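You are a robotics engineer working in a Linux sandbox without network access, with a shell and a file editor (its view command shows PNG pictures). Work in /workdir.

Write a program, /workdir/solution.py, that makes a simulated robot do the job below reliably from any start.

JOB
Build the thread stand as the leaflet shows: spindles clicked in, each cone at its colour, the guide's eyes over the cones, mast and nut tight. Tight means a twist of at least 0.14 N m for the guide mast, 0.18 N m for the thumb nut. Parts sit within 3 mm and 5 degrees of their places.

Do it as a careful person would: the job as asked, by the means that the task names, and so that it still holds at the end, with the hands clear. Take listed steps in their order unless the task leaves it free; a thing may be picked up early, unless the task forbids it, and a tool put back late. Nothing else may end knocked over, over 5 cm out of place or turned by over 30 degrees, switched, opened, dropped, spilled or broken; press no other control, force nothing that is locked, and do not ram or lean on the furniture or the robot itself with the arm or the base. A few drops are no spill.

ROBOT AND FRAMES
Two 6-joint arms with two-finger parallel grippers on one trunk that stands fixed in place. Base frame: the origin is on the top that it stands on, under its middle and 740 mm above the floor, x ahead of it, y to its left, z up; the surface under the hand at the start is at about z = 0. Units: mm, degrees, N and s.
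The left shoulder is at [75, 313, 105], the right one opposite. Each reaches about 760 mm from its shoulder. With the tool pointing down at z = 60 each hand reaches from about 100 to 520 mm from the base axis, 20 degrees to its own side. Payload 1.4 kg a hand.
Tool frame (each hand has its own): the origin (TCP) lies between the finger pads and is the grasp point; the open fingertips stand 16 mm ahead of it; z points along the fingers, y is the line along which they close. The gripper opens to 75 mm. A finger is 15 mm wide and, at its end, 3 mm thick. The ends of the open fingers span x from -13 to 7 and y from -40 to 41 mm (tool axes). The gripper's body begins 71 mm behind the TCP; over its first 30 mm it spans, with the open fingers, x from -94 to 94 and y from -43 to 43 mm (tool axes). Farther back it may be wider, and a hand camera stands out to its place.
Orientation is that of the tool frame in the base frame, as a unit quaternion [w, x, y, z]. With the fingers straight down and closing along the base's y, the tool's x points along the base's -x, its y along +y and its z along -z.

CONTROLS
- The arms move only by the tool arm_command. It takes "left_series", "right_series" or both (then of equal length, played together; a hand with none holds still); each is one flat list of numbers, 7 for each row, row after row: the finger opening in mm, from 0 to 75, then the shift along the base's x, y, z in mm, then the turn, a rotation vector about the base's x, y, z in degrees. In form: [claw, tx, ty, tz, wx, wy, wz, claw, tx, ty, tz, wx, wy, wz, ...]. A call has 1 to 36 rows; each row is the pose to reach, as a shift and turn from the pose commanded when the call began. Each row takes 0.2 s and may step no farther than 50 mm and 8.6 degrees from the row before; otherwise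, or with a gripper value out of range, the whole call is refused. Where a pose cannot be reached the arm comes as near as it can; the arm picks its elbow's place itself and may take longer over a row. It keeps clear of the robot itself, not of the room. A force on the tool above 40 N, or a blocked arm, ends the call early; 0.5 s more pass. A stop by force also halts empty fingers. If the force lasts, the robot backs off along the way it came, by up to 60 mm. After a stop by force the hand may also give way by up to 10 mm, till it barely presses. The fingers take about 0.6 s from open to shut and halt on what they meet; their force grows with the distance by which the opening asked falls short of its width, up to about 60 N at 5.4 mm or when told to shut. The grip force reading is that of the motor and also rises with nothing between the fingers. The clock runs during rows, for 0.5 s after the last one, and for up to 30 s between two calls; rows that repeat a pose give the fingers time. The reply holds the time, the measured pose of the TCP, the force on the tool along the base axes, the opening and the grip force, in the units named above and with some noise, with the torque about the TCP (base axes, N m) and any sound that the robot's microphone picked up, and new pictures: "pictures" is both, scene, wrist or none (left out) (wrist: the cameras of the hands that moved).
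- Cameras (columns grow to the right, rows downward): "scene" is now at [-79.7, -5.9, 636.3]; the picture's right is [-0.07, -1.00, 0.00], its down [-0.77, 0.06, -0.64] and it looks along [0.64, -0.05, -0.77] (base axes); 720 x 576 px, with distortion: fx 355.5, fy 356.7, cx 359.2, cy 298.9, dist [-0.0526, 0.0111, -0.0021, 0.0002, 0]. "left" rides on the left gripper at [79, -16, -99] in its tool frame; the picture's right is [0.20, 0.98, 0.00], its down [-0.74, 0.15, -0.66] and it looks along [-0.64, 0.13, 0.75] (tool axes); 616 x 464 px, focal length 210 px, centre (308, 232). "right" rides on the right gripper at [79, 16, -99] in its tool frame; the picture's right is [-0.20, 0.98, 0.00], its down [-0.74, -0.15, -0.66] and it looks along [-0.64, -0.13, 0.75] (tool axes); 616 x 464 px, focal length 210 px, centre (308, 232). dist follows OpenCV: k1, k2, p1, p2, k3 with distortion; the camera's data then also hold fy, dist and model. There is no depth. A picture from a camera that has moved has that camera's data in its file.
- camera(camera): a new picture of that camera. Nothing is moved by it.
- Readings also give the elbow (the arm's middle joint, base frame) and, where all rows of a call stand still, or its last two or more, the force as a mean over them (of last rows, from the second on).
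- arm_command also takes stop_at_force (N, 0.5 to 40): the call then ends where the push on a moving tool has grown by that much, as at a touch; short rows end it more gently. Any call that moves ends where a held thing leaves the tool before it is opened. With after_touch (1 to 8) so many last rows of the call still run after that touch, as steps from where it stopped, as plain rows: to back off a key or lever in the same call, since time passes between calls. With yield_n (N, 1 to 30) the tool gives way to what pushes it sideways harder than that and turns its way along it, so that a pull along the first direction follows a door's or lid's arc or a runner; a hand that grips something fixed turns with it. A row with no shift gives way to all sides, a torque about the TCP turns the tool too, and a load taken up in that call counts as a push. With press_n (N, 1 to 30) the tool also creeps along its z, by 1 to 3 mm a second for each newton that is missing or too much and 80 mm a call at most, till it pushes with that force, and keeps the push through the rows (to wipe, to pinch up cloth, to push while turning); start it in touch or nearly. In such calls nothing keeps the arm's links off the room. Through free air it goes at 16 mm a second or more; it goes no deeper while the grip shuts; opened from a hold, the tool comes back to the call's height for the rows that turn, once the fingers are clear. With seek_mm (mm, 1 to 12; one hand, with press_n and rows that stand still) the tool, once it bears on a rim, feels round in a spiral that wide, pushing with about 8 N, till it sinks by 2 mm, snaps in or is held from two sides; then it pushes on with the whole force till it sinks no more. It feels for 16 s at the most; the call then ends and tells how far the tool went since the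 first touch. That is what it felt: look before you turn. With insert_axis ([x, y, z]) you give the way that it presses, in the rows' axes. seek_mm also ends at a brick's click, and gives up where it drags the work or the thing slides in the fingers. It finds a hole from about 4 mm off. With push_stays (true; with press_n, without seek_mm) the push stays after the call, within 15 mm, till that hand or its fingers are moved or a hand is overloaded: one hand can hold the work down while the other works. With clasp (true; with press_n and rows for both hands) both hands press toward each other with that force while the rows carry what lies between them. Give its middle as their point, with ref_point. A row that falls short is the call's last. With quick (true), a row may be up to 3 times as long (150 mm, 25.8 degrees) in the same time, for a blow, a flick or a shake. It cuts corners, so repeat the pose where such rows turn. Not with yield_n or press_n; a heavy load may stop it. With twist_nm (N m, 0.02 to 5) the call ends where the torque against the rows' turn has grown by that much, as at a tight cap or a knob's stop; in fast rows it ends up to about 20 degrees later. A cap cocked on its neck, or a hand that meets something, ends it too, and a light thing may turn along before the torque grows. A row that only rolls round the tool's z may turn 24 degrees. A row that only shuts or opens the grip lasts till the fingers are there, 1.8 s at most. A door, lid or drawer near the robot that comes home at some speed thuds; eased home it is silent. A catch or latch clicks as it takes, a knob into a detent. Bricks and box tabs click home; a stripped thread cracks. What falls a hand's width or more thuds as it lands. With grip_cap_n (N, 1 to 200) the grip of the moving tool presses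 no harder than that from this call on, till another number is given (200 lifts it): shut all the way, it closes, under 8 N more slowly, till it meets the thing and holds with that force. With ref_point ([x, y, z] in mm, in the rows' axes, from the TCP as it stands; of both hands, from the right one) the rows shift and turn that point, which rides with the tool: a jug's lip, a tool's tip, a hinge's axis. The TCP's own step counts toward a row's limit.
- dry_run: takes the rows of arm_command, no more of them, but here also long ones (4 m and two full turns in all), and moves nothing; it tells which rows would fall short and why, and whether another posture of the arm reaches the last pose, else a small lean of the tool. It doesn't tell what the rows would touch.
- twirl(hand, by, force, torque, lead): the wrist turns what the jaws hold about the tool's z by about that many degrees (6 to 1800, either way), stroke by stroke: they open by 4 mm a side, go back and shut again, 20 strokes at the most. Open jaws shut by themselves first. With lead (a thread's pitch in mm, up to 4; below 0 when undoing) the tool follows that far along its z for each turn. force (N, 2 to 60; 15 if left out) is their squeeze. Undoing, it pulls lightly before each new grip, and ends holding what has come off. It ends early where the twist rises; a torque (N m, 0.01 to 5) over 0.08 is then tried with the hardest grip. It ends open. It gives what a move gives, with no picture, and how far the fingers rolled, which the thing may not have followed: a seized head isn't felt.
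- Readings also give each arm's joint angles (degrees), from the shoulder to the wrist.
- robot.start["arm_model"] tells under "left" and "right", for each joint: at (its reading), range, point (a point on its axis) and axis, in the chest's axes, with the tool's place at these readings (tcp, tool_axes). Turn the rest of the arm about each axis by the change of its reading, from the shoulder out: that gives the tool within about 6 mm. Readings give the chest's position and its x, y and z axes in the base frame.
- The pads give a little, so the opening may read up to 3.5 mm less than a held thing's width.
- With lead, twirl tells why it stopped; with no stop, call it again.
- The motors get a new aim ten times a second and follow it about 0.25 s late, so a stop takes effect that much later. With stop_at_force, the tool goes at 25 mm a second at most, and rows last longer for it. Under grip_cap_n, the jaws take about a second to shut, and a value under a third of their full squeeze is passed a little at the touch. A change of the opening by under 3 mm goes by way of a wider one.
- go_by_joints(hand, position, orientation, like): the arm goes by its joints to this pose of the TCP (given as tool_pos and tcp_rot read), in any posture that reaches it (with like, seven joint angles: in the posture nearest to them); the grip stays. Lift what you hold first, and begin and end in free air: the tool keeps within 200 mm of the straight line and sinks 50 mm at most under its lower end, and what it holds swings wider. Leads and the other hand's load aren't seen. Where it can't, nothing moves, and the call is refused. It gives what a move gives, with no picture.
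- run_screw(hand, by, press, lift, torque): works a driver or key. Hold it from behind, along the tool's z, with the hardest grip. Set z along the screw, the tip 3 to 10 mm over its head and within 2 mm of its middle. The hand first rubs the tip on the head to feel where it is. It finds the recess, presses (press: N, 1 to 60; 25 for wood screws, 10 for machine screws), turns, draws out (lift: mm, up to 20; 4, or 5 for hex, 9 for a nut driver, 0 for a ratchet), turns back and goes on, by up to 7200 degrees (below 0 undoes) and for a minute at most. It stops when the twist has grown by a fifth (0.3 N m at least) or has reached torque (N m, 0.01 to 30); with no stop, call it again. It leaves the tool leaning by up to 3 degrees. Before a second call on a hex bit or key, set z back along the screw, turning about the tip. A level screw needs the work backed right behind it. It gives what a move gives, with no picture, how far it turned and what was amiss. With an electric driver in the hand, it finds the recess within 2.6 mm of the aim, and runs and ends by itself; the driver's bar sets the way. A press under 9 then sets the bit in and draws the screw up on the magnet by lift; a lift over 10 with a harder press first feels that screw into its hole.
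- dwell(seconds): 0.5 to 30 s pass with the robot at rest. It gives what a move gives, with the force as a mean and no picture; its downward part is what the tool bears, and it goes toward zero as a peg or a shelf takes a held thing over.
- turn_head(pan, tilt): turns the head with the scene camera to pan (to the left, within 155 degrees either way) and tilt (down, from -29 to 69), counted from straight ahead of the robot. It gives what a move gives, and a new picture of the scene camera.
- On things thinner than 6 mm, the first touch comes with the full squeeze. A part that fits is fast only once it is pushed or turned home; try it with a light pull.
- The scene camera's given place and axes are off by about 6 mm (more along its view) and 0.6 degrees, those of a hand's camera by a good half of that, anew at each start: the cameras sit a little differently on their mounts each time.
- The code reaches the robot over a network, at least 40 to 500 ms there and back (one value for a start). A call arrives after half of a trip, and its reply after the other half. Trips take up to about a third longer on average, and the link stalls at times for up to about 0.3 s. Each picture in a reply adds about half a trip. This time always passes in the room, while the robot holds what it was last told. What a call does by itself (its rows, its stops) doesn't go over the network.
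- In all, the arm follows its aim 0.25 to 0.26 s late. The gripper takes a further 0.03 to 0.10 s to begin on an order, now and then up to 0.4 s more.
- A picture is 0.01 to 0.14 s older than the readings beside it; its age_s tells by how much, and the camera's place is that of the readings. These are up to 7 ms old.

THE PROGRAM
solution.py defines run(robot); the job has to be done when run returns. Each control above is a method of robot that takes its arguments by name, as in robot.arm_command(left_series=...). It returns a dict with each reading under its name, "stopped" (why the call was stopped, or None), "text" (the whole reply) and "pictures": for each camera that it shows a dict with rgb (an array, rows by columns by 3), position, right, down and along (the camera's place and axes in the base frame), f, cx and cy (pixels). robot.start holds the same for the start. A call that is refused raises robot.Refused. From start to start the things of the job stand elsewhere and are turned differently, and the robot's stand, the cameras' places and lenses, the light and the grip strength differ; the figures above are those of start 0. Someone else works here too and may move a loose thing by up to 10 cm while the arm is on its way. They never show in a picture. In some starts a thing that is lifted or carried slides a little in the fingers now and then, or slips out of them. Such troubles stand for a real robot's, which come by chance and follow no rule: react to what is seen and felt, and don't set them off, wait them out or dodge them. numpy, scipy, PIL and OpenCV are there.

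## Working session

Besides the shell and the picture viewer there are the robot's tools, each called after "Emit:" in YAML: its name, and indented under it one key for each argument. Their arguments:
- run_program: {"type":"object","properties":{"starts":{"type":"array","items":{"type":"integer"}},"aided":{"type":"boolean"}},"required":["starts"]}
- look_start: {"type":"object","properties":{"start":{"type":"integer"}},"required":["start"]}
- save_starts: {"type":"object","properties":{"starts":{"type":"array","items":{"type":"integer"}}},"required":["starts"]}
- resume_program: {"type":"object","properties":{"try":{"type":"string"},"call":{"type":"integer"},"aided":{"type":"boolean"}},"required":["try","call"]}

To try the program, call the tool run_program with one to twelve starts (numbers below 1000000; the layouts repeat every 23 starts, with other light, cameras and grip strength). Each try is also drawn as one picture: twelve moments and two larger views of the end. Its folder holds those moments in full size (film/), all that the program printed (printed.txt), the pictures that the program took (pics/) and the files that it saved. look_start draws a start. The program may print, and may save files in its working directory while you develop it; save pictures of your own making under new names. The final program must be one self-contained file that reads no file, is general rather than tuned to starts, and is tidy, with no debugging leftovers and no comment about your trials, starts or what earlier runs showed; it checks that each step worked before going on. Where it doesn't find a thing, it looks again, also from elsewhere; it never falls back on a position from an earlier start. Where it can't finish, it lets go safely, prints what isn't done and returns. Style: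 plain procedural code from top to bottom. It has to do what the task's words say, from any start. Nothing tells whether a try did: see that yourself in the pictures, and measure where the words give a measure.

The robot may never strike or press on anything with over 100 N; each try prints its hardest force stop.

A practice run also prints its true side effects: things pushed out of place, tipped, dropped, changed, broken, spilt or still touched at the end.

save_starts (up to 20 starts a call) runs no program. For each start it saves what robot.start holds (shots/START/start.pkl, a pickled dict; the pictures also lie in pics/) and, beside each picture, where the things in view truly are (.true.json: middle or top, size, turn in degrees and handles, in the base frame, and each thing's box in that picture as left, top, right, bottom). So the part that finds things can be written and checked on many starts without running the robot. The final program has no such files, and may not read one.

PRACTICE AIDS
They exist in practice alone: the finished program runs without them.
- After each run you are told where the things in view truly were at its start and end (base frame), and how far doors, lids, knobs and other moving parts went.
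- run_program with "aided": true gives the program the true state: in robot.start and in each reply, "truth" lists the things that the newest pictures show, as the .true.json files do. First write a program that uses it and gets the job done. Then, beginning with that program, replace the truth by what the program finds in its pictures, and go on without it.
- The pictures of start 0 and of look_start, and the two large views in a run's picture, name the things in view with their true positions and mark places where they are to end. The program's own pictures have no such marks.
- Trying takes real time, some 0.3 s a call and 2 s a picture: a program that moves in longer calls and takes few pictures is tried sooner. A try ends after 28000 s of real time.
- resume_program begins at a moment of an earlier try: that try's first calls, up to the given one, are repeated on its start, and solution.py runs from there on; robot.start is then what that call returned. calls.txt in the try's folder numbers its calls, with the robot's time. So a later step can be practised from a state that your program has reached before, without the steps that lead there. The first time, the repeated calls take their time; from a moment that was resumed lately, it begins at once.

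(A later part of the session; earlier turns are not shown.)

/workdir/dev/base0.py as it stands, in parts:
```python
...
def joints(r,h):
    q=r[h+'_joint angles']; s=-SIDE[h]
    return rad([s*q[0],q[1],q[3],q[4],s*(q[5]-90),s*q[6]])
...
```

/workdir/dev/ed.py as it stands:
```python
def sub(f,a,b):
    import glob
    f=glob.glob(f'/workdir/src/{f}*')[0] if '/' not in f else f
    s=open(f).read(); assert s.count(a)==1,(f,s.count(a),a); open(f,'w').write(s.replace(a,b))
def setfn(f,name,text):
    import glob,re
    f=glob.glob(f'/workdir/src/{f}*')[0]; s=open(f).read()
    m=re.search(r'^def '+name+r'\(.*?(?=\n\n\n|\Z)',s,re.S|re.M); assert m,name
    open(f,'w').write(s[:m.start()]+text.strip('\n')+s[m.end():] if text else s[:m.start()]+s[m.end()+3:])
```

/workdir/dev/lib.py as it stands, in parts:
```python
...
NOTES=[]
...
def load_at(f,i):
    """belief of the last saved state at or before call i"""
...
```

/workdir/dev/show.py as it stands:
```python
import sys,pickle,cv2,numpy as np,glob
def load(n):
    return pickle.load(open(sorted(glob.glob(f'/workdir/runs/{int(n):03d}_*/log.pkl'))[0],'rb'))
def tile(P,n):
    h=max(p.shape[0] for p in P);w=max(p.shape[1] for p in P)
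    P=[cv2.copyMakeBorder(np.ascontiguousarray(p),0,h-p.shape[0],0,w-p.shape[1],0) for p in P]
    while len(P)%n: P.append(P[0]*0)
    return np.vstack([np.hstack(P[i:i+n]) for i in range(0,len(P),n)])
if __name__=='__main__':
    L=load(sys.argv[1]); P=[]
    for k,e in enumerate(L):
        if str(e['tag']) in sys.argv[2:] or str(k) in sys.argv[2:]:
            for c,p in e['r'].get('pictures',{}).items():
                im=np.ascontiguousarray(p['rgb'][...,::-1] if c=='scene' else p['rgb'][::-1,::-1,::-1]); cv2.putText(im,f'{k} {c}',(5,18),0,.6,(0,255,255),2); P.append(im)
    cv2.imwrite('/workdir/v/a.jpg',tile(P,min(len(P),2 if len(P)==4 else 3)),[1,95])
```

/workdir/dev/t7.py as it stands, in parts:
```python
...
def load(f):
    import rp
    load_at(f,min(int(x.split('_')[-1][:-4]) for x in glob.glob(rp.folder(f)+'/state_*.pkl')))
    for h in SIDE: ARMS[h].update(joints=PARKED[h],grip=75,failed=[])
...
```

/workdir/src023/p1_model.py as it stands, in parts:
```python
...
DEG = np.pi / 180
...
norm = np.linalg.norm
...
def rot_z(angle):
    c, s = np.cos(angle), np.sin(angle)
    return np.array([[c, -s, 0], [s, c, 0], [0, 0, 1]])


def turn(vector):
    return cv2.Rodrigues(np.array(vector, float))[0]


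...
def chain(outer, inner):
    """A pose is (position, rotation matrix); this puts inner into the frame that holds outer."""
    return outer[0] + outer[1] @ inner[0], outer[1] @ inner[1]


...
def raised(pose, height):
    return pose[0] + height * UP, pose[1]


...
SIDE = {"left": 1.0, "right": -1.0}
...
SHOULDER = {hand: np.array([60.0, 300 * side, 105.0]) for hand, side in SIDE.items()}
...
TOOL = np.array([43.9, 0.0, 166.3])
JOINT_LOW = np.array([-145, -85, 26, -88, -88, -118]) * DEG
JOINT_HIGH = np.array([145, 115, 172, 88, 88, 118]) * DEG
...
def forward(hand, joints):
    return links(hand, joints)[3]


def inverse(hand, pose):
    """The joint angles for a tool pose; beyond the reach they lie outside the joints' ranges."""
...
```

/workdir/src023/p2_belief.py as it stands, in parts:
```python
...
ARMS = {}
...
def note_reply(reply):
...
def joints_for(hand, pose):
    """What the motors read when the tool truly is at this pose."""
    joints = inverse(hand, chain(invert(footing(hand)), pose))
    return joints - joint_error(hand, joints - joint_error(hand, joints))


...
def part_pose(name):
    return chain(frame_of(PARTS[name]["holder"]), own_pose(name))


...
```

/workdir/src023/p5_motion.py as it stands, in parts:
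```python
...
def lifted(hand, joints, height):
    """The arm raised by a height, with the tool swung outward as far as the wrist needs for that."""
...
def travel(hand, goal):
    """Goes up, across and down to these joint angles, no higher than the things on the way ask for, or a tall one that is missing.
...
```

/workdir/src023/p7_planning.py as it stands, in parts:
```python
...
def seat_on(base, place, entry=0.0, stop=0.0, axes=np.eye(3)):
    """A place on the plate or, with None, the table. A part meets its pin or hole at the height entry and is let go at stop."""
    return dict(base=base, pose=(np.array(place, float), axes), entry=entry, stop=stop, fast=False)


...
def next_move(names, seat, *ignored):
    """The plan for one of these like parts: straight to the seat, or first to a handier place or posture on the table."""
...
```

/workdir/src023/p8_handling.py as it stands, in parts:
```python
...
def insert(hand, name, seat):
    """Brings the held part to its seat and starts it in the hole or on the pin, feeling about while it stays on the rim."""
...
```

```bash
cd /workdir/dev; export OMP_NUM_THREADS=1 OPENBLAS_NUM_THREADS=1; cat crop.py | head -30; sed -n 306,325p ../runs/023_start176/dbg.txt | cut -c1-220; python3 crop.py raw 0.8 0 0 1 1 3 23:176:331,332,333,365,368,575,377,371,348
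```

```text
"""crop.py mode scale x0 y0 x1 y1 cols RUN:START:i,j,k ... (fractions of the upright picture)"""
import sys,cv2,numpy as np
import rp
from show import tile
mode=sys.argv[1]; s=float(sys.argv[2]); x0,y0,x1,y1=map(float,sys.argv[3:7]); P=[]
def add(t,im):
    h,w=im.shape[:2]; im=np.ascontiguousarray(im[int(h*y0):int(h*y1),int(w*x0):int(w*x1)]); cv2.putText(im,t,(5,18),0,.6,(0,255,255),2); P.append(im)
for a in sys.argv[8:]:
    f,want=a.rsplit(':',1); want=list(map(int,want.split(',')))
    if mode=='raw':
        L,F=rp.pics(rp.folder(f))
        for w in want:
            (i,c),p=max(((k,p) for k,p in F.items() if k[0]<=w),key=lambda x:x[0]); im=cv2.resize(cv2.imread(p),None,fx=s,fy=s,interpolation=cv2.INTER_CUBIC); add(f'{f}:{i}',im if c=='scene' else im[::-1,::-1])
    else: rp.replay(f,max(want),lambda G,i,v: add(f'{f}:{i}',rp.overlay(G,v,s=s)) if i in want else None)
cv2.imwrite('/workdir/v/a.jpg',tile(P,int(sys.argv[7])),[1,92])
[328]   rack 0.65/0.60/0.5/1.0
[328]   drawn 21.63 [-0.02 -0.01  0.    0.   -0.   -0.  ] 0
[328]   travel left 280 8.00
[329] STOPPED stopped in row 24 (left hand): the held thing left the tool; the commanded pose is now the measured one
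[329] TEXT heard: thud
[330] TROUBLE the left arm was stopped: stopped in row 24 (left hand): the held thing left the tool; the commanded pose is now the measured one
[330] STATE spindle [-56. -56. -11.]
[336]   glance []
[336]   travel left 0 4.78
[339]   look left plate:Y(0.94/0.94/0.7/0.9) spindle 3:N(0.08/0.11/0.9/0.7)
[339] PLACED spindle 3 -1 [0. 0. 0.] 0.00 0.00
[339]   travel left 0 5.77
[342]   look left plate:Y(0.98/0.93/0.7/0.3) spindle 3:N(0.09/0.11/0.9/0.5)
[342] PLACED spindle 3 -2 [0. 0. 0.] 0.00 0.00
[342]   travel left 240 4.32
[345]   look left plate:Y(1.00/0.95/0.2/0.4) spindle 3:N(0.11/0.11/0.9/1.0)
[345] PLACED spindle 3 -3 [0. 0. 0.] 0.00 0.00
[345]   travel left 0 10.97
[348]   look scene plate:Y nut:Y blue:Y guide:Y green:Y pad 3:Y red:Y adapter 2:Y yellow:Y pad 0:Y pad 1:Y pad 2:Y adapter 0:Y adapter 3:Y adapter 1:Y mast:Y spindle 0:Y spindle 2:Y spindle 1:Y rack:Y
[348] find spindle 3 scene False (0.79, 0.36, 426, 275, 6, 90, 89) (0.78, 0.36, 424, 268, 6, 90, -91) (0.69, 0.33, 422, 257, 6, 90, 88)
```

```bash
cd /workdir; grep -n "TROUBLE" runs/023_start168/dbg.txt; n=$(grep -n "TROUBLE" runs/023_start168/dbg.txt | head -1 | cut -d: -f1); sed -n "$((n-12)),$((n+90))p" runs/023_start168/dbg.txt | cut -c1-260
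```

```text
384:[372] TROUBLE the left arm can't get there
393:[383] TROUBLE the left arm can't get there
402:[393] TROUBLE the left arm can't get there
411:[404] TROUBLE the left arm can't get there
[362]   held 54.50 0 [ 0.01  0.    0.    0.    0.   -0.  ]
[362]   seen at [-0.88  0.23 -8.27] 0.24
[363]   down [ 0.19  0.08 -2.12] [ 1.2  0.9 -0.3]
[366]   look right plate:Y(0.95/0.82/0.5/0.8) pad 1:Y(1.00/0.94/0.8/0.7) spindle 1:Y
[366] PLACED pad 1 2 [ 0.39  0.08 -0.  ] 0.20 -29.70
[366] STATE pad [-56. -56.   0.]
[366] STATE pad [-56.  56.   0.]
[367]   glance []
[367] PLAN pad 3 left 4.77 -10.00 [172.56 300.15  -0.01] [-56.  56.   0.]
[367]   travel right 160 2.28
[369]   travel left 360 7.08
[371] TEXT left hand out of reach, approached as far as the arm can: row 23 (row 23: joint 4, 6 at its end (1 is at the shoulder); short by 8.0 mm and 3.0 degrees)
[372] TROUBLE the left arm can't get there
[372] STATE pad [-56.  56.   0.]
[375]   glance []
[375]   travel left 360 6.87
[379]   look scene plate:Y pad 1:Y pad 3:Y nut:Y adapter 1:Y pad 2:Y pad 0:Y guide:Y adapter 0:Y green:Y red:Y blue:Y adapter 2:Y adapter 3:Y yellow:Y spindle 2:Y spindle 1:Y mast:Y spindle 3:Y spindle 0:Y rack:Y
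[380]   glance []
[380] PLAN pad 3 left 6.21 -20.00 [172.62 300.16  -0.  ] [-56.  56.   0.]
[380]   travel left 360 7.39
[382] TEXT left hand out of reach, approached as far as the arm can: row 4 (row 4: joint 4, 6 at its end (1 is at the shoulder); short by 22.0 mm and 4.0 degrees)
[383] TROUBLE the left arm can't get there
[383] STATE pad [-56.  56.   0.]
[386]   glance []
[386]   travel left 360 7.39
[389]   look scene plate:Y pad 1:Y pad 3:Y nut:Y adapter 1:Y pad 2:Y pad 0:Y guide:Y adapter 0:Y green:Y red:Y blue:Y adapter 2:Y adapter 3:Y yellow:Y spindle 2:Y spindle 1:Y mast:Y spindle 3:Y spindle 0:Y rack:Y
[390]   glance []
[390] PLAN pad 3 left 6.42 -30.00 [172.66 300.18  -0.  ] [-56.  56.   0.]
[390]   travel left 360 4.45
[392] TEXT left hand out of reach, approached as far as the arm can: row 22 (row 22: joint 4, 6 at its end (1 is at the shoulder); short by 11.0 mm and 4.0 degrees)
[393] TROUBLE the left arm can't get there
[393] STATE pad [-56.  56.   0.]
[396]   glance []
[396]   travel left 360 7.14
[400]   look scene plate:Y pad 1:Y pad 3:Y nut:Y adapter 1:Y pad 2:Y pad 0:Y guide:Y adapter 0:Y green:Y red:Y blue:Y adapter 2:Y adapter 3:Y yellow:Y spindle 2:Y spindle 1:Y mast:Y spindle 3:Y spindle 0:Y rack:Y
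[401]   glance []
[401] PLAN pad 3 left 6.77 -10.00 [172.68 300.19   0.  ] [-56.  56.   0.]
[401]   travel left 360 8.00
[403] TEXT left hand out of reach, approached as far as the arm can: row 25 (row 25: joint 4, 6 at its end (1 is at the shoulder); short by 13.0 mm and 3.0 degrees)
[404] TROUBLE the left arm can't get there
[404] STATE pad [-56.  56.   0.]
[407]   glance []
[407]   travel left 360 7.45
[411]   look scene plate:Y pad 1:Y pad 3:Y nut:Y adapter 1:Y pad 2:Y pad 0:Y guide:Y adapter 0:Y green:Y red:Y blue:Y adapter 2:Y adapter 3:Y yellow:Y spindle 2:Y spindle 1:Y mast:Y spindle 3:Y spindle 0:Y rack:Y
[412]   glance []
[412] PLAN pad 3 left 8.20 -20.00 [172.7 300.2   0. ] [-56.  56.   0.]
[412]   travel left 320 0.09
[416]   look left pad 3:Y(0.93/0.87/1.0/0.5)
[418]   look left pad 3:Y(0.95/0.77/1.0/0.3)
[418]    miss [ 0.69  1.02 -3.24] [ 0.19 -0.24  0.31]
[419]    miss [ 1.74 -0.66  0.45] [-0.34 -1.05 -0.7 ]
[420]    miss [-0.22  0.05  0.17] [ 0.14 -0.21 -0.63]
[421] gap 54.50 [-0.25 -0.05  0.16]
[423]   look left pad 3:Y(0.99/0.92/0.8/0.8)
[423]   held 54.50 0 [ 0.86  0.1   0.27 -0.09  0.63  0.06]
[423]   travel left 160 8.45
[426]   look left pad 3:Y(0.97/0.90/0.8/0.3) plate:Y(0.99/0.92/0.4/0.5) spindle 2:?()
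[426]   held 54.50 0 [ 0.22 -0.    0.44  0.01  0.09  0.05]
[428]   look left pad 3:Y(0.98/0.90/0.8/0.2) plate:Y(1.00/0.93/0.4/0.4) spindle 2:?()
[428]   held 54.50 0 [-0.04  0.01  0.07  0.03  0.01 -0.03]
[428]   aim [0. 0.] [-0.05  0.27]
[428]    miss [-1.06 -0.31 -2.05] [ 0.28 -0.11 -0.06]
[429]    miss [ 0.66 -0.65  2.4 ] [ 0.02 -0.75 -0.17]
[430]    miss [-0.13 -0.34  1.74] [-0.34 -0.57  0.57]
[431]   lowered [-1.15  0.26 -9.46] [ 0.  -1.4 -0.1]
[432]   look left pad 3:Y(1.00/0.92/0.8/0.1) plate:Y(1.00/0.92/0.4/0.6) spindle 2:?()
[432]   held 54.50 0 [ 0.06 -0.    0.07 -0.    0.    0.01]
[432]   seen at [ 0.29 -0.24 -9.01] 0.29
[433]   down [-0.54  0.27 -1.42] [-0.3 -1.6 -0.1]
[436]   look left plate:Y(0.99/0.91/0.4/0.4) pad 3:Y(0.99/0.65/0.8/0.5) spindle 2:Y mast:Y
[436] PLACED pad 3 2 [ 0.24  0.04 -0.5 ] 0.08 -15.14
[436] STATE pad [-56.  56.   0.]
[436] STATE pad [56. 56.  0.]
[436] STATE pad [ 56. -56.   0.]
[436] STATE pad [-56. -56.   0.]
[436] STATE pad [-56.  56.   0.]
[436] STATE adapter [ 56. -56.  10.]
[437]   glance []
[437] PLAN adapter 1 right 2.89 40.00 [332.45 217.73  -0.02] [ 56. -56.  10.]
[437]   travel left 320 0.64
[440]   travel right 240 11.12
[444]   look right adapter 1:Y(0.96/0.80/1.0/0.5) adapter 0:Y rack:Y
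[446]   look right adapter 1:Y(0.86/0.73/1.0/0.2)
[446]    miss [-0.5  -0.13 -2.36] [ 0.17 -0.12  0.12]
[447]    miss [0.8  1.25 2.14] [ 0.49 -0.38  0.13]
[448]    miss [-0.22 -0.83 -1.02] [-0.   -0.11  0.02]
[449]    miss [ 0.02 -0.84 -0.9 ] [ 0.11 -0.04 -0.16]
[450] gap 33.60 [ 0.19 -0.93 -0.9 ]
[452]   look right adapter 1:Y(0.91/0.76/0.7/1.3)
[452]   held 33.60 0 [ 0.03  0.08  0.92 -0.5   2.24 -0.84]
[452]   travel right 280 14.01
[455]   look right adapter 1:Y(0.90/0.75/0.7/0.7) plate:Y(0.95/0.79/0.4/0.3) pad 0:Y(0.96/0.82/0.7/0.7) spindle 0:Y(0.89/0.64/0.7/0.3)
[455]   held 33.60 0 [-0.2   0.02  0.29  0.09 -0.06  0.17]
[457]   look right adapter 1:Y(0.91/0.75/0.7/0.4) plate:Y(0.94/0.81/0.4/0.3) pad 0:Y(0.98/0.82/0.8/0.7) spindle 0:Y(0.91/0.71/0.6/0.2)
[457]   held 33.60 0 [-0.07 -0.    0.12  0.03  0.05  0.06]
[457]   aim [0. 0.] [0.17 0.07]
[457]    miss [-1.5   1.06  0.4 ] [0.28 0.11 0.19]
[458]    miss [ 0.2  -0.56 -0.5 ] [-0.12 -0.52  0.54]
[459]   lowered [-0.47  0.06 -8.92] [0.1 0.  1.2]
[460]   look right adapter 1:Y(0.90/0.74/0.7/0.3) plate:Y(0.96/0.83/0.4/0.7) pad 0:Y(0.99/0.80/0.8/0.5) spindle 0:Y(0.93/0.65/0.5/0.3)
[460]   held 33.60 0 [-0.01 -0.    0.01  0.01 -0.    0.02]
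[460]   seen at [-0.06 -0.04 -9.22] 0.21
[461]   down [-0.19  1.09  0.15] [0.  0.8 1.1]
```

View /workdir/v/a.jpg

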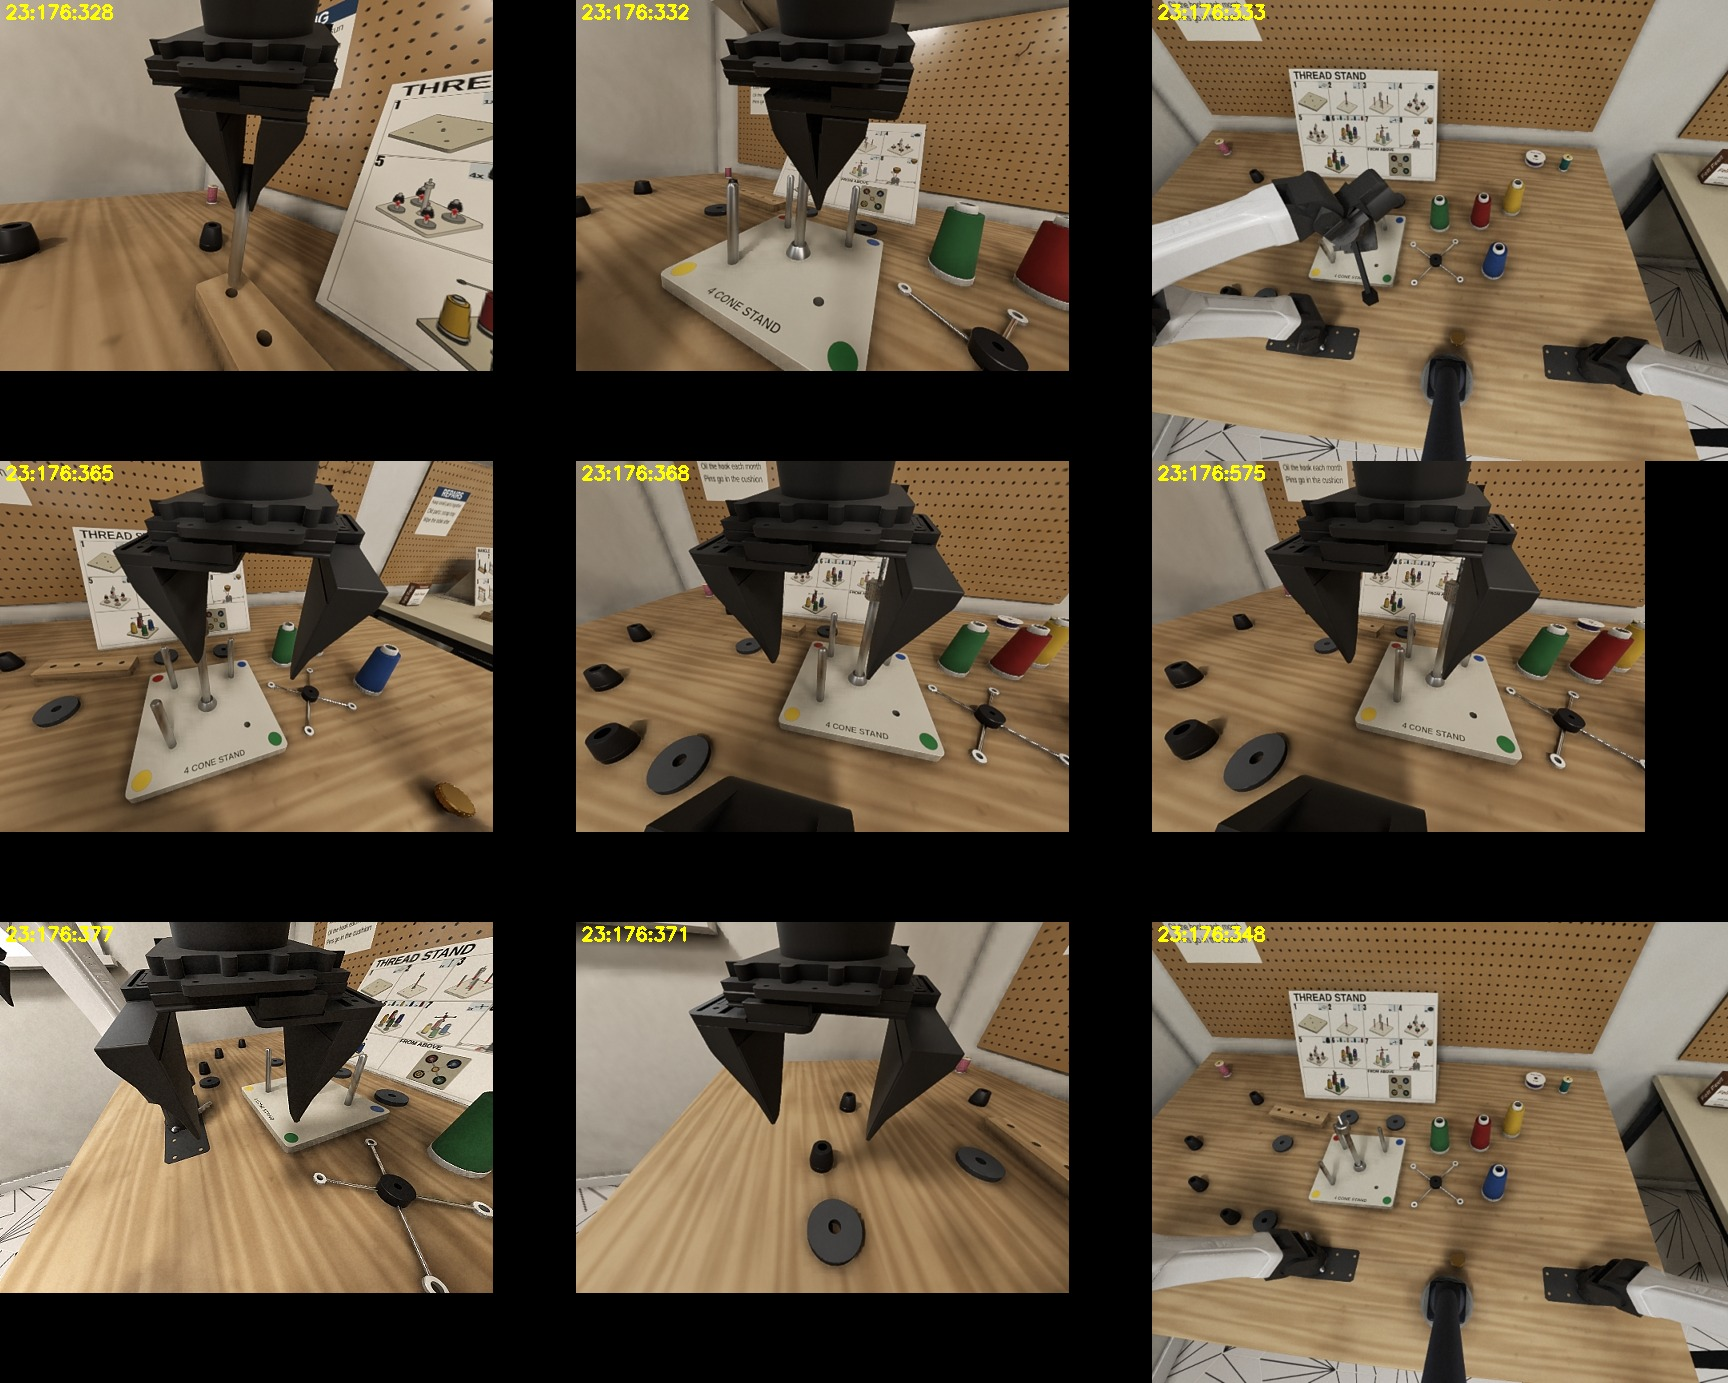

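```bash
cd /workdir/dev; export OMP_NUM_THREADS=1 OPENBLAS_NUM_THREADS=1; cat > /tmp/r1.py <<'E'
exec(open('lib.py').read())
L=pickle.load(open('../runs/023_start168/log.pkl','rb'))
for i in (371,382,392,403,413,414):
    e=L[i]; 
    if e['name']!='arm_command': print(i,e['name']); continue
    s=np.array(e['args']['left_series']).reshape(-1,7); p0=forward('left',e['cmd']['left']); print(i,len(s),e['r']['left_joint angles'])
    for k,row in enumerate(s):
        P=(p0[0]+row[1:4],turn(row[4:]*DEG)@p0[1]); j=inverse('left',P); palm=P[0]-P[1]@TOOL-SHOULDER['left']
        print('  ',k+1,(j/DEG).round(0),P[0].round(),'palm r',round(norm(palm[:2])))
E
python3 /tmp/r1.py | head -150
```

```text
371 36 [142.1, -30.7, 0.0, 107.6, 87.2, 95.7, -116.4]
   1 [-32. -22.  94.  81.  -4.  60.] [277. 223. 263.] palm r 169
   2 [-37. -22.  94.  81.  -4.  63.] [268. 205. 262.] palm r 167
   3 [-42. -23.  95.  82.  -4.  66.] [258. 189. 260.] palm r 165
   4 [-47. -23.  96.  82.  -4.  68.] [247. 174. 258.] palm r 164
   5 [-53. -24.  96.  82.  -4.  71.] [234. 159. 257.] palm r 162
   6 [-58. -24.  97.  83.  -4.  74.] [221. 146. 255.] palm r 160
   7 [-63. -24.  97.  83.  -4.  76.] [206. 134. 254.] palm r 158
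   8 [-68. -25.  98.  83.  -5.  79.] [191. 123. 252.] palm r 156
   9 [-73. -25.  99.  84.  -5.  82.] [174. 114. 250.] palm r 154
   10 [-79. -26.  99.  84.  -5.  84.] [157. 106. 248.] palm r 152
   11 [-84. -26. 100.  84.  -5.  87.] [140. 100. 247.] palm r 150
   12 [-89. -26. 101.  85.  -5.  90.] [122.  95. 245.] palm r 149
   13 [-94. -27. 101.  85.  -5.  92.] [104.  92. 243.] palm r 147
   14 [-99. -27. 102.  86.  -5.  95.] [ 85.  91. 241.] palm r 145
   15 [-105.  -28.  103.   86.   -5.   98.] [ 67.  91. 239.] palm r 143
   16 [-110.  -28.  103.   86.   -6.  100.] [ 49.  92. 237.] palm r 141
   17 [-115.  -28.  104.   87.   -6.  103.] [ 31.  96. 235.] palm r 139
   18 [-120.  -29.  105.   87.   -6.  105.] [ 13. 101. 233.] palm r 137
   19 [-125.  -29.  105.   87.   -6.  108.] [ -4. 107. 231.] palm r 135
   20 [-130.  -30.  106.   88.   -6.  111.] [-20. 115. 229.] palm r 134
   21 [-135.  -30.  107.   88.   -6.  113.] [-35. 124. 227.] palm r 132
   22 [-141.  -30.  107.   88.   -6.  116.] [-50. 135. 225.] palm r 130
   23 [-145.  -31.  108.   89.   -6.  118.] [-61. 145. 223.] palm r 128
   24 [-142.  -31.  107.   88.   -6.  116.] [-55. 140. 227.] palm r 127
   25 [-140.  -31.  107.   88.   -5.  114.] [-49. 136. 230.] palm r 125
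   26 [-138.  -32.  106.   88.   -5.  111.] [-43. 132. 233.] palm r 124
   27 [-135.  -32.  105.   87.   -4.  109.] [-36. 128. 237.] palm r 123
   28 [-133.  -32.  105.   87.   -4.  107.] [-30. 125. 240.] palm r 122
   29 [-130.  -32.  105.   87.   -4.  104.] [-20. 122. 242.] palm r 120
   30 [-127.  -33.  104.   87.   -4.  102.] [-11. 120. 244.] palm r 118
   31 [-125.  -33.  104.   87.   -3.   99.] [ -1. 118. 246.] palm r 116
   32 [-122.  -33.  104.   87.   -3.   97.] [  9. 117. 247.] palm r 115
   33 [-119.  -33.  103.   87.   -3.   94.] [ 18. 116. 249.] palm r 113
   34 [-116.  -34.  103.   87.   -3.   92.] [ 28. 116. 251.] palm r 111
   35 [-113.  -34.  103.   87.   -3.   89.] [ 37. 117. 252.] palm r 109
   36 [-111.  -34.  102.   87.   -2.   87.] [ 46. 118. 254.] palm r 108
382 36 [-144.6, -29.7, 0.0, 101.6, 87.3, 80.4, 116.9]
   1 [ 140.  -27.   97.   87.    9. -107.] [-55. 488. 272.] palm r 137
   2 [ 142.  -28.   98.   88.   10. -112.] [-62. 482. 270.] palm r 133
   3 [ 145.  -29.   99.   89.   10. -117.] [-68. 474. 268.] palm r 130
   4 [ 145.  -31.  106.   89.   10. -119.] [-57. 463. 238.] palm r 124
   5 [ 143.  -32.  106.   88.   10. -116.] [-50. 468. 241.] palm r 122
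   6 [ 140.  -32.  105.   88.    9. -114.] [-42. 472. 244.] palm r 121
   7 [ 137.  -32.  105.   88.    8. -111.] [-34. 476. 247.] palm r 119
   8 [ 134.  -33.  104.   87.    8. -109.] [-26. 479. 250.] palm r 118
   9 [ 131.  -33.  104.   87.    7. -106.] [-17. 482. 251.] palm r 116
   10 [ 129.  -33.  104.   87.    7. -104.] [ -7. 484. 252.] palm r 114
   11 [ 126.  -34.  103.   87.    7. -102.] [  3. 485. 253.] palm r 113
   12 [123. -34. 103.  87.   6. -99.] [ 12. 485. 254.] palm r 111
   13 [120. -34. 103.  87.   6. -97.] [ 22. 486. 255.] palm r 109
   14 [118. -34. 103.  87.   6. -94.] [ 31. 485. 256.] palm r 107
   15 [115. -35. 103.  87.   5. -92.] [ 40. 484. 257.] palm r 106
   16 [112. -35. 103.  87.   5. -90.] [ 49. 483. 258.] palm r 104
   17 [109. -35. 102.  87.   5. -87.] [ 57. 481. 259.] palm r 102
   18 [107. -36. 102.  87.   4. -85.] [ 66. 479. 259.] palm r 101
   19 [104. -36. 102.  87.   4. -83.] [ 74. 477. 260.] palm r 99
   20 [101. -36. 102.  87.   4. -80.] [ 81. 474. 261.] palm r 97
   21 [ 98. -36. 102.  87.   4. -78.] [ 89. 470. 262.] palm r 95
   22 [ 96. -37. 101.  87.   3. -76.] [ 96. 467. 262.] palm r 93
   23 [ 93. -37. 101.  87.   3. -73.] [102. 463. 263.] palm r 91
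   24 [ 90. -37. 101.  87.   3. -71.] [109. 459. 264.] palm r 90
   25 [ 87. -38. 101.  86.   2. -69.] [115. 455. 264.] palm r 88
   26 [ 85. -38. 101.  86.   2. -66.] [120. 450. 265.] palm r 86
   27 [ 82. -38. 100.  86.   2. -64.] [126. 446. 266.] palm r 84
   28 [ 79. -39. 100.  86.   1. -62.] [131. 441. 266.] palm r 82
   29 [ 76. -39. 100.  86.   1. -59.] [135. 436. 267.] palm r 80
   30 [ 74. -39. 100.  86.   1. -57.] [139. 431. 268.] palm r 78
   31 [ 71. -39. 100.  86.   1. -54.] [143. 426. 269.] palm r 76
   32 [ 68. -40.  99.  86.   0. -52.] [147. 421. 269.] palm r 74
   33 [ 65. -40.  99.  86.  -0. -50.] [150. 416. 270.] palm r 72
   34 [ 63. -40.  99.  86.  -0. -47.] [153. 411. 271.] palm r 70
   35 [ 60. -41.  99.  86.  -1. -45.] [155. 407. 272.] palm r 68
   36 [ 57. -41.  99.  86.  -1. -43.] [158. 402. 272.] palm r 66
392 36 [139.1, -29.1, 0.0, 90.0, 87.2, 104.4, -114.8]
   1 [-30. -21.  85.  81.  -8.  59.] [294. 236. 312.] palm r 160
   2 [-35. -22.  85.  81.  -9.  62.] [287. 217. 313.] palm r 158
   3 [-41. -22.  85.  82.  -9.  65.] [278. 199. 314.] palm r 156
   4 [-46. -22.  85.  82.  -9.  67.] [268. 181. 314.] palm r 153
   5 [-51. -23.  86.  82. -10.  70.] [256. 165. 315.] palm r 151
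   6 [-57. -23.  86.  83. -10.  73.] [243. 149. 316.] palm r 149
   7 [-62. -23.  86.  83. -10.  76.] [229. 135. 317.] palm r 146
   8 [-67. -24.  86.  83. -11.  78.] [214. 121. 318.] palm r 144
   9 [-73. -24.  87.  84. -11.  81.] [197. 110. 318.] palm r 142
   10 [-78. -25.  87.  84. -11.  84.] [180.  99. 319.] palm r 140
   11 [-83. -25.  87.  85. -12.  87.] [161.  91. 320.] palm r 137
   12 [-89. -25.  87.  85. -12.  89.] [142.  83. 320.] palm r 135
   13 [-94. -26.  88.  85. -12.  92.] [123.  78. 321.] palm r 133
   14 [-99. -26.  88.  86. -13.  95.] [103.  74. 322.] palm r 130
   15 [-105.  -27.   88.   86.  -13.   98.] [ 83.  72. 322.] palm r 128
   16 [-110.  -27.   89.   86.  -13.  100.] [ 62.  72. 323.] palm r 126
   17 [-115.  -27.   89.   87.  -14.  103.] [ 42.  74. 323.] palm r 124
   18 [-121.  -28.   89.   87.  -14.  106.] [ 22.  77. 324.] palm r 121
   19 [-126.  -28.   89.   88.  -14.  109.] [  3.  83. 324.] palm r 119
   20 [-131.  -29.   90.   88.  -15.  111.] [-16.  90. 324.] palm r 117
   21 [-137.  -29.   90.   88.  -15.  114.] [-35.  98. 325.] palm r 115
   22 [-142.  -29.   90.   89.  -15.  117.] [-52. 109. 325.] palm r 112
   23 [-140.  -30.   90.   89.  -13.  114.] [-47. 112. 322.] palm r 108
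   24 [-138.  -30.   90.   88.  -13.  112.] [-38. 107. 323.] palm r 107
   25 [-135.  -31.   90.   88.  -12.  110.] [-28. 104. 324.] palm r 106
   26 [-132.  -31.   90.   87.  -12.  107.] [-19. 101. 325.] palm r 105
   27 [-129.  -31.   90.   87.  -11.  105.] [ -9.  98. 325.] palm r 104
   28 [-127.  -32.   90.   87.  -11.  103.] [  1.  97. 325.] palm r 102
   29 [-124.  -32.   90.   87.  -11.  101.] [ 11.  97. 324.] palm r 100
   30 [-121.  -32.   90.   87.  -10.   98.] [ 21.  97. 324.] palm r 99
   31 [-118.  -32.   90.   87.  -10.   96.] [ 31.  98. 324.] palm r 97
   32 [-116.  -33.   90.   87.   -9.   94.] [ 41.  99. 323.] palm r 95
   33 [-113.  -33.   90.   86.   -9.   91.] [ 50. 100. 323.] palm r 94
   34 [-110.  -33.   90.   86.   -8.   89.] [ 59. 102. 322.] palm r 92
   35 [-107.  -34.   90.   86.   -8.   87.] [ 68. 105. 321.] palm r 90
   36 [-105.  -34.   90.   86.   -7.   85.] [ 77. 108. 321.] palm r 89
403 36 [141.2, -30.1, 0.0, 107.3, 87.2, 95.6, -115.7]
   1 [-23. -21.  92.  80.  -3.  56.] [289. 254. 265.] palm r 173
   2 [-28. -21.  93.  81.  -4.  58.] [283. 236. 264.] palm r 171
   3 [-33. -22.  94.  81.  -4.  61.] [275. 218. 262.] palm r 169
   4 [-38. -22.  94.  81.  -4.  64.] [266. 201. 261.] palm r 168
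   5 [-43. -23.  95.  82.  -4.  66.] [256. 185. 259.] palm r 166
   6 [-49. -23.  96.  82.  -4.  69.] [244. 170. 257.] palm r 164
   7 [-54. -24.  96.  82.  -4.  72.] [232. 156. 256.] palm r 162
   8 [-59. -24.  97.  83.  -4.  74.] [218. 143. 254.] palm r 160
   9 [-64. -24.  98.  83.  -4.  77.] [203. 132. 253.] palm r 158
   10 [-69. -25.  98.  83.  -5.  80.] [187. 121. 251.] palm r 156
   11 [-75. -25.  99.  84.  -5.  82.] [171. 112. 249.] palm r 154
   12 [-80. -26. 100.  84.  -5.  85.] [154. 105. 247.] palm r 153
   13 [-85. -26. 100.  85.  -5.  87.] [136.  99. 246.] palm r 151
   14 [-90. -26. 101.  85.  -5.  90.] [118.  94. 244.] palm r 149
   15 [-95. -27. 102.  85.  -5.  93.] [100.  91. 242.] palm r 147
   16 [-100.  -27.  102.   86.   -5.   95.] [ 82.  90. 240.] palm r 145
   17 [-105.  -28.  103.   86.   -5.   98.] [ 64.  91. 238.] palm r 143
   18 [-111.  -28.  104.   86.   -6.  101.] [ 45.  93. 236.] palm r 141
   19 [-116.  -28.  104.   87.   -6.  103.] [ 28.  96. 234.] palm r 139
   20 [-121.  -29.  105.   87.   -6.  106.] [ 10. 101. 232.] palm r 138
   21 [-126.  -29.  105.   87.   -6.  109.] [ -7. 108. 230.] palm r 136
   22 [-131.  -30.  106.   88.   -6.  111.] [-23. 116. 228.] palm r 134
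   23 [-136.  -30.  107.   88.   -6.  114.] [-38. 126. 226.] palm r 132
   24 [-141.  -30.  107.   88.   -6.  116.] [-52. 136. 224.] palm r 130
   25 [-143.  -31.  108.   89.   -5.  117.] [-59. 146. 222.] palm r 128
   26 [-141.  -31.  107.   88.   -5.  114.] [-53. 140. 226.] palm r 126
   27 [-139.  -31.  107.   88.   -4.  112.] [-46. 135. 230.] palm r 125
   28 [-136.  -32.  106.   88.   -4.  110.] [-39. 131. 233.] palm r 124
   29 [-134.  -32.  105.   87.   -4.  108.] [-32. 127. 237.] palm r 123
   30 [-131.  -32.  105.   87.   -4.  106.] [-25. 123. 241.] palm r 121
   31 [-129.  -32.  104.   87.   -4.  103.] [-15. 120. 243.] palm r 120
   32 [-126.  -33.  104.   87.   -4.  101.] [ -6. 118. 244.] palm r 118
   33 [-123.  -33.  104.   87.   -3.   98.] [  4. 117. 246.] palm r 116
   34 [-120.  -33.  104.   87.   -3.   96.] [ 13. 116. 248.] palm r 115
   35 [-118.  -34.  103.   87.   -3.   93.] [ 23. 116. 249.] palm r 113
   36 [-115.  -34.  103.   87.   -3.   91.] [ 32. 116. 251.] palm r 111
413 36 [25.3, -47.2, 0.0, 114.3, 85.9, 100.0, -28.6]
   1 [140.  31.  40.  83.   1.   0.] [-272.  578.  233.] palm r 400
```

```bash
cd /workdir/dev; export OMP_NUM_THREADS=1 OPENBLAS_NUM_THREADS=1; cat > /tmp/e1.py <<'E'
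import sys; sys.path.insert(0,'/workdir/dev')
from ed import *
setfn('p5','lifted','''def lifted(hand, joints, height):
    """The arm raised by a height, with the tool swung outward as far as the wrist needs for that, and the palm kept off the shoulder's axis."""
    (place, axes), (outward, across, _) = raised(forward(hand, joints), height), rot_z(joints[0]).T
    nearest = min((place - axes @ TOOL - SHOULDER[hand]) @ outward, 70)
    for swing in np.arange(0, 90, 2) * DEG:
        swung = turn(-swing * across) @ axes
        short = max(nearest - (place - swung @ TOOL - SHOULDER[hand]) @ outward, 0)
        found = inverse(hand, (place + short * outward, swung))
        if found[3] <= max(JOINT_HIGH[3] - 2 * DEG, joints[3] + 1e-6) and found[2] >= min(32 * DEG, joints[2] - 1e-6):
            break
    return np.clip(found, JOINT_LOW, JOINT_HIGH)
''')
E
python3 /tmp/e1.py; grep -n -A13 "^def lifted" ../src/p5*
cat > /tmp/r2.py <<'E'
exec(open('lib.py').read())
load_at('23:168',367)
for e in LOG[AT+1:370]:
    if e['r']: note_reply(e['r'])
def follow(hand,path,learn=True):
    print('rows',len(path),'j0 range',path[:,0].min()/DEG,path[:,0].max()/DEG)
    for j in path[-22::3]: print('   ',(j/DEG).round(),forward(hand,j)[0].round())
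def take_stand(*a): pass
seat=seat_on('plate',[-56,56,0],95,32)
for k in range(3):
    p=next_move(['pad 3'],seat); aim=chain(part_pose('pad 3'),p['grip']); ARMS['left']['failed'].append(aim)
    print(p['hand'],p['cost']); travel('left',joints_for('left',raised(aim,35))); print(NOTES[-1])
E
python3 /tmp/r2.py
cat > /tmp/r3.py <<'E'
exec(open('lib.py').read())
for d in sorted(glob.glob('../runs/02[0-3]_*')):
    L=pickle.load(open(d+'/log.pkl','rb')); worst=[]
    for i,e in enumerate(L):
        if e['name']=='arm_command' and 'travel' in e['who']:
            h='left' if 'left_series' in e['args'] else 'right'
            s=np.array(e['args'][h+'_series']).reshape(-1,7); p0=forward(h,e['cmd'][h])
            J=np.array([inverse(h,(p0[0]+r[1:4],turn(r[4:]*DEG)@p0[1])) for r in s])
            if (J[:,0]*SIDE[h]).min()<-100*DEG: worst.append((i,h,round((J[:,0]*SIDE[h]).min()/DEG)))
    if worst: print(d,worst[:6])
E
python3 /tmp/r3.py
```

```text
207:def lifted(hand, joints, height):
208-    """The arm raised by a height, with the tool swung outward as far as the wrist needs for that, and the palm kept off the shoulder's axis."""
209-    (place, axes), (outward, across, _) = raised(forward(hand, joints), height), rot_z(joints[0]).T
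210-    nearest = min((place - axes @ TOOL - SHOULDER[hand]) @ outward, 70)
211-    for swing in np.arange(0, 90, 2) * DEG:
212-        swung = turn(-swing * across) @ axes
213-        short = max(nearest - (place - swung @ TOOL - SHOULDER[hand]) @ outward, 0)
214-        found = inverse(hand, (place + short * outward, swung))
215-        if found[3] <= max(JOINT_HIGH[3] - 2 * DEG, joints[3] + 1e-6) and found[2] >= min(32 * DEG, joints[2] - 1e-6):
216-            break
217-    return np.clip(found, JOINT_LOW, JOINT_HIGH)
218-
219-
220-def joined(hand, corners):
left 4.765894510197207
rows 34 j0 range 19.251186028986705 140.00322615236718
    [ 88. -12.  78.  72.   0.   0.] [ 70. 593. 310.]
    [ 65. -18.  78.  76.   2.  -9.] [178. 529. 329.]
    [ 40. -26.  78.  80.   4. -20.] [237. 416. 348.]
    [ 19. -34.  83.  85.   6. -30.] [224. 317. 336.]
    [ 19. -44. 111.  86.   6. -30.] [179. 301. 218.]
    [ 19. -30. 120.  86.   6. -30.] [179. 301. 155.]
    [ 19. -17. 130.  77.   6. -30.] [179. 301.  90.]
    [ 19. -15. 137.  69.   6. -30.] [179. 301.  56.]
('  travel', 'left', 360, np.float64(7.146391077397993))
left 6.216507083396007
rows 43 j0 range -26.01046646226701 140.00322615236718
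    [ 27. -23.  78.  78.  -5.  15.] [252. 428. 340.]
    [  7. -26.  78.  81.  -7.  20.] [260. 359. 349.]
    [-13. -30.  78.  83.  -8.  25.] [248. 300. 356.]
    [-26. -36.  88.  86. -10.  28.] [215. 278. 316.]
    [-26. -46. 117.  85. -10.  28.] [173. 298. 195.]
    [-26. -30. 123.  85. -10.  28.] [174. 298. 143.]
    [-26. -11. 130.  80. -10.  28.] [174. 298.  89.]
    [-26.  -8. 136.  71. -10.  28.] [173. 298.  54.]
('  travel', 'left', 360, np.float64(7.146391077397993))
left 6.432782336595003
rows 35 j0 range 33.209825523819475 140.00322615236718
    [ 81. -14.  78.  73.   1.  -2.] [112. 578. 315.]
    [ 60. -22.  79.  78.   7. -13.] [203. 487. 338.]
    [ 38. -31.  80.  82.  13. -25.] [234. 365. 356.]
    [ 33. -42. 102.  84.  15. -28.] [202. 319. 266.]
    [ 33. -38. 119.  86.  15. -28.] [182. 305. 179.]
    [ 33. -20. 124.  86.  15. -28.] [182. 306. 134.]
    [ 33.  -1. 127.  82.  15. -28.] [182. 305.  90.]
    [ 33.   2. 132.  74.  15. -28.] [182. 305.  55.]
('  travel', 'left', 360, np.float64(7.146391077397993))
../runs/023_start168 [(371, 'left', -145), (376, 'left', -142), (392, 'left', -142), (397, 'left', -137), (403, 'left', -143), (408, 'left', -141)]
```

```bash
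cd /workdir/dev; export OMP_NUM_THREADS=1 OPENBLAS_NUM_THREADS=1; python3 ins2.py 23 | cut -c1-220 | tail -30; cd ..; for r in $(ls runs | cut -d_ -f1 | sort -u); do echo -n "$r n=$(ls -d runs/${r}_* | wc -l): "; cat runs/${r}_*/printed.txt | grep "^calls" | awk '{c+=$2; t+=$6; if($6>m)m=$6} END {if(c) printf "%.2f s/call max %d", t/c, m; print ""}'; done; grep -h "TEXT" runs/023_*/dbg.txt | sed 's/^\[[0-9]*\] //' | cut -c1-70 | sed 's/[0-9.]\+/N/g' | sort | uniq -c | sort -rn
```

```text
mast 12 mean [ 0.  -0.2  1.2] sd [1.2 0.3 0.6] max [2.3 0.5 3. ]
    23:162r40:1.1,-0.4/1 23:165l50:0.1,0.4/1 23:168r50:1.7,-0.4/1 23:169r50:1.3,0.2/1 23:170r50:-2.3,-0.2/1 23:171r50:-1.3,-0.1/1 23:172r50:-0.6,-0.4/1 23:174l40:0.1,0.5/2 23:176l40:0.6,-0.2/3 23:177r40:0.4,-0.2/1 23:179
spindle 47 mean [-0.5 -0.   1.2] sd [0.8 0.3 0.6] max [2.8 0.7 3. ]
    
pad 44 mean [0.  0.  1.1] sd [0.5 0.5 0.4] max [1.3 1.  3. ]
    
adapter 44 mean [0.2 0.  1. ] sd [0.7 0.4 0.1] max [1.7 0.8 2. ]
    
cone 44 mean [-1.4  0.2  1. ] sd [1.1 1.  0. ] max [4.5 2.7 1. ]
    
guide 11 mean [0.  0.  1.2] sd [0.4 0.5 0.6] max [0.7 0.8 3. ]
    23:162l40:0.7,-0.7/1 23:165l30:-0.3,0.0/1 23:168r30:-0.0,-0.5/1 23:169r30:-0.4,-0.1/1 23:170l40:0.4,0.7/1 23:171r40:0.2,-0.0/1 23:172r40:0.3,0.4/1 23:174l40:-0.1,0.8/1 23:177r40:-0.6,0.4/3 23:179r30:0.4,-0.3/1 23:182
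nut 11 mean [ 0.9 -0.   1.1] sd [1.  0.2 0.3] max [3.5 0.4 2. ]
    23:162r40:1.2,-0.4/1 23:165l40:0.9,0.0/2 23:168r40:0.0,0.1/1 23:169l40:1.6,0.3/1 23:170r40:0.3,-0.2/1 23:171r40:1.1,0.0/1 23:172r40:-0.8,-0.0/1 23:174l40:3.5,0.3/1 23:177l40:0.9,-0.3/1 23:179l50:0.6,0.1/1 23:182r40:0
002 n=1: 
004 n=1: 
005 n=1: 
006 n=1: 
007 n=2: 
008 n=7: 1.81 s/call max 21
009 n=2: 2.57 s/call max 149
010 n=1: 1.80 s/call max 79
011 n=1: 2.67 s/call max 56
012 n=1: 3.49 s/call max 314
013 n=1: 2.13 s/call max 115
014 n=4: 3.35 s/call max 3270
015 n=1: 0.39 s/call max 102
016 n=1: 0.49 s/call max 441
017 n=12: 3.66 s/call max 16030
018 n=12: 3.74 s/call max 4602
019 n=1: 6.62 s/call max 530
020 n=12: 3.23 s/call max 5418
021 n=11: 3.48 s/call max 3460
022 n=12: 4.07 s/call max 6366
023 n=12: 3.91 s/call max 3884
     47 TEXT heard: snap
      3 TEXT left hand out of reach, approached as far as the arm can: row N 
      2 TEXT heard: thud
      1 TEXT left hand out of reach, approached as far as the arm can: row N (cat: 'runs/002_*/printed.txt': No such file or directory
```

```bash
cd /workdir; grep -n "TROUBLE\|find \|SLIDE\|SWING\|REGRASP\|REFUSED\|missing" runs/023_start{162,165,169,170,171,172,174,177,179,182}/dbg.txt | grep -v "\[[0-9]\] find\|\[1[0-2]\] find" | cut -c10-210 | head -90; grep -h "PLACED \(red\|blue\|green\|yellow\|guide\|nut\|mast\)" runs/023_start177/dbg.txt
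```

```text
start162/dbg.txt:47:[50] missing []
start162/dbg.txt:640:[574] REGRASP green right 0.17
start165/dbg.txt:43:[45] missing []
start165/dbg.txt:699:[624] REGRASP green right 0.36
start165/dbg.txt:725:[652] REGRASP green right 0.36
start169/dbg.txt:47:[51] missing []
start169/dbg.txt:214:[238]   SLIDE spindle 0 12.50 1.46 1.18
start169/dbg.txt:273:[284] find pad 3 left True (1.16, 0.68, 525, 225, 5, 0, -46)
start170/dbg.txt:47:[51] missing []
start171/dbg.txt:47:[51] missing []
start171/dbg.txt:350:[335] find adapter 2 scene False (0.56, 0.4, 618, 315, 17, 0, -56) (0.42, 0.32, 606, 351, 17, 0, 98)
start171/dbg.txt:351:[335] find adapter 3 scene False (0.54, 0.4, 618, 315, 17, 0, -56) (0.39, 0.32, 606, 351, 17, 0, 98)
start172/dbg.txt:52:[57] missing []
start172/dbg.txt:253:[257] TROUBLE the rack came up with the spindle
start172/dbg.txt:462:[440] TROUBLE the left arm was stopped: stopped in row 10 (left hand): the held thing left the tool; the commanded pose is now the measured one
start172/dbg.txt:467:[449] find adapter 1 scene True (1.2, 0.76, 618, 366, 16, 99, 41) (0.85, 0.59, 606, 363, 16, 99, 173) (0.82, 0.58, 618, 357, 16, 99, -36)
start172/dbg.txt:475:[460] find adapter 1 left True (1.0, 0.62, 622, 372, 14, 102, 45) (0.9, 0.51, 627, 360, 16, 99, 44) (0.6, 0.37, 618, 366, 16, 99, -56)
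start172/dbg.txt:741:[701] TROUBLE the right arm was stopped: stopped in row 9 (right hand): the held thing left the tool; the commanded pose is now the measured one
start172/dbg.txt:746:[710] find yellow scene True (1.03, 0.63, 516, -414, 52, 0, 125) (0.77, 0.45, 535, -427, 24, 94, -37) (0.63, 0.35, 534, -426, 52, 0, -75)
start172/dbg.txt:754:[720] find yellow right True (0.99, 0.57, 512, -414, 52, 0, -158) (0.52, 0.28, 504, -435, 52, 0, -178) (0.46, 0.21, 516, -390, 52, 0, 131)
start174/dbg.txt:26:[15] find adapter 3 left False
start174/dbg.txt:29:[18] find adapter 3 left True (0.81, 0.52, 99, 492, 17, 0, -103)
start174/dbg.txt:47:[45] missing []
start174/dbg.txt:215:[224]   SLIDE spindle 2 5.00 1.66 1.49
start174/dbg.txt:384:[358] find pad 2 left True (1.19, 0.71, 423, 405, 5, 0, 100)
start174/dbg.txt:385:[358] TROUBLE the pad is not where it was
start174/dbg.txt:397:[374] find pad 2 left True (1.33, 0.85, 424, 405, 4, 180, -152) (1.31, 0.83, 424, 405, 4, 0, 47)
start174/dbg.txt:470:[432] REGRASP adapter 3 left 9.53
start177/dbg.txt:47:[52] missing []
start177/dbg.txt:621:[581] REGRASP red left 1.04
start177/dbg.txt:725:[675] REGRASP red left 0.94
start177/dbg.txt:749:[697] REGRASP red left 0.96
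start179/dbg.txt:47:[52] missing []
start179/dbg.txt:257:[263] find pad 0 right True (1.19, 0.74, 132, 60, 5, 0, 77)
start179/dbg.txt:258:[263] TROUBLE the pad is not where it was
start179/dbg.txt:272:[289] find pad 0 right True (1.31, 0.83, 132, 60, 5, 180, -101) (1.3, 0.82, 132, 60, 5, 1, 70)
start182/dbg.txt:47:[51] missing []
[147] PLACED mast 2 [ 0.01 -0.03 -0.62] 0.06 0.00
[534] PLACED blue 2 [-0.78 -1.33  0.21] 0.17 -0.40
[537] PLACED blue 3 [-0.73 -1.03  0.51] 0.29 -0.43
[540] PLACED blue 4 [-0.64 -1.35  0.1 ] 0.11 -0.12
[571] PLACED red 2 [-0.77 -0.61  0.04] 0.76 -44.60
[578] PLACED red 3 [-1.43 -0.68  0.15] 0.73 -44.58
[581] PLACED red 4 [-1.59 -0.66 -0.07] 0.48 -44.82
[599] PLACED red 2 [-1.68  1.37 -0.12] 0.33 -40.24
[602] PLACED red 3 [-1.4   1.35 -0.17] 0.25 -40.47
[605] PLACED red 4 [-1.52  1.2  -0.05] 0.23 -40.42
[633] PLACED green 2 [0.02 0.8  0.29] 0.68 -0.22
[636] PLACED green 3 [-0.03  0.86  0.16] 0.59 -0.63
[639] PLACED green 4 [-0.04  0.68  0.07] 0.45 -0.30
[665] PLACED yellow 2 [-0.77  0.12  0.25] 0.16 -44.67
[672] PLACED yellow 3 [0.31 0.58 0.59] 0.48 -44.75
[675] PLACED yellow 4 [0.38 0.52 0.1 ] 0.29 -44.55
[691] PLACED red 2 [-1.74  1.02  0.38] 0.26 -38.15
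[694] PLACED red 3 [-1.54  1.37  0.26] 0.28 -38.28
[697] PLACED red 4 [-1.52  1.27  0.2 ] 0.25 -38.21
[715] PLACED red 2 [-1.97  0.75  0.04] 0.22 -37.03
[718] PLACED red 3 [-1.6   1.17  0.07] 0.27 -37.14
[721] PLACED red 4 [-1.55  1.04 -0.06] 0.24 -37.03
[768] PLACED guide 2 [-0.1   0.15  0.22] 1.31 -0.02
[917] PLACED nut 2 [-0.03 -0.11 -1.7 ] 0.15 0.00
```

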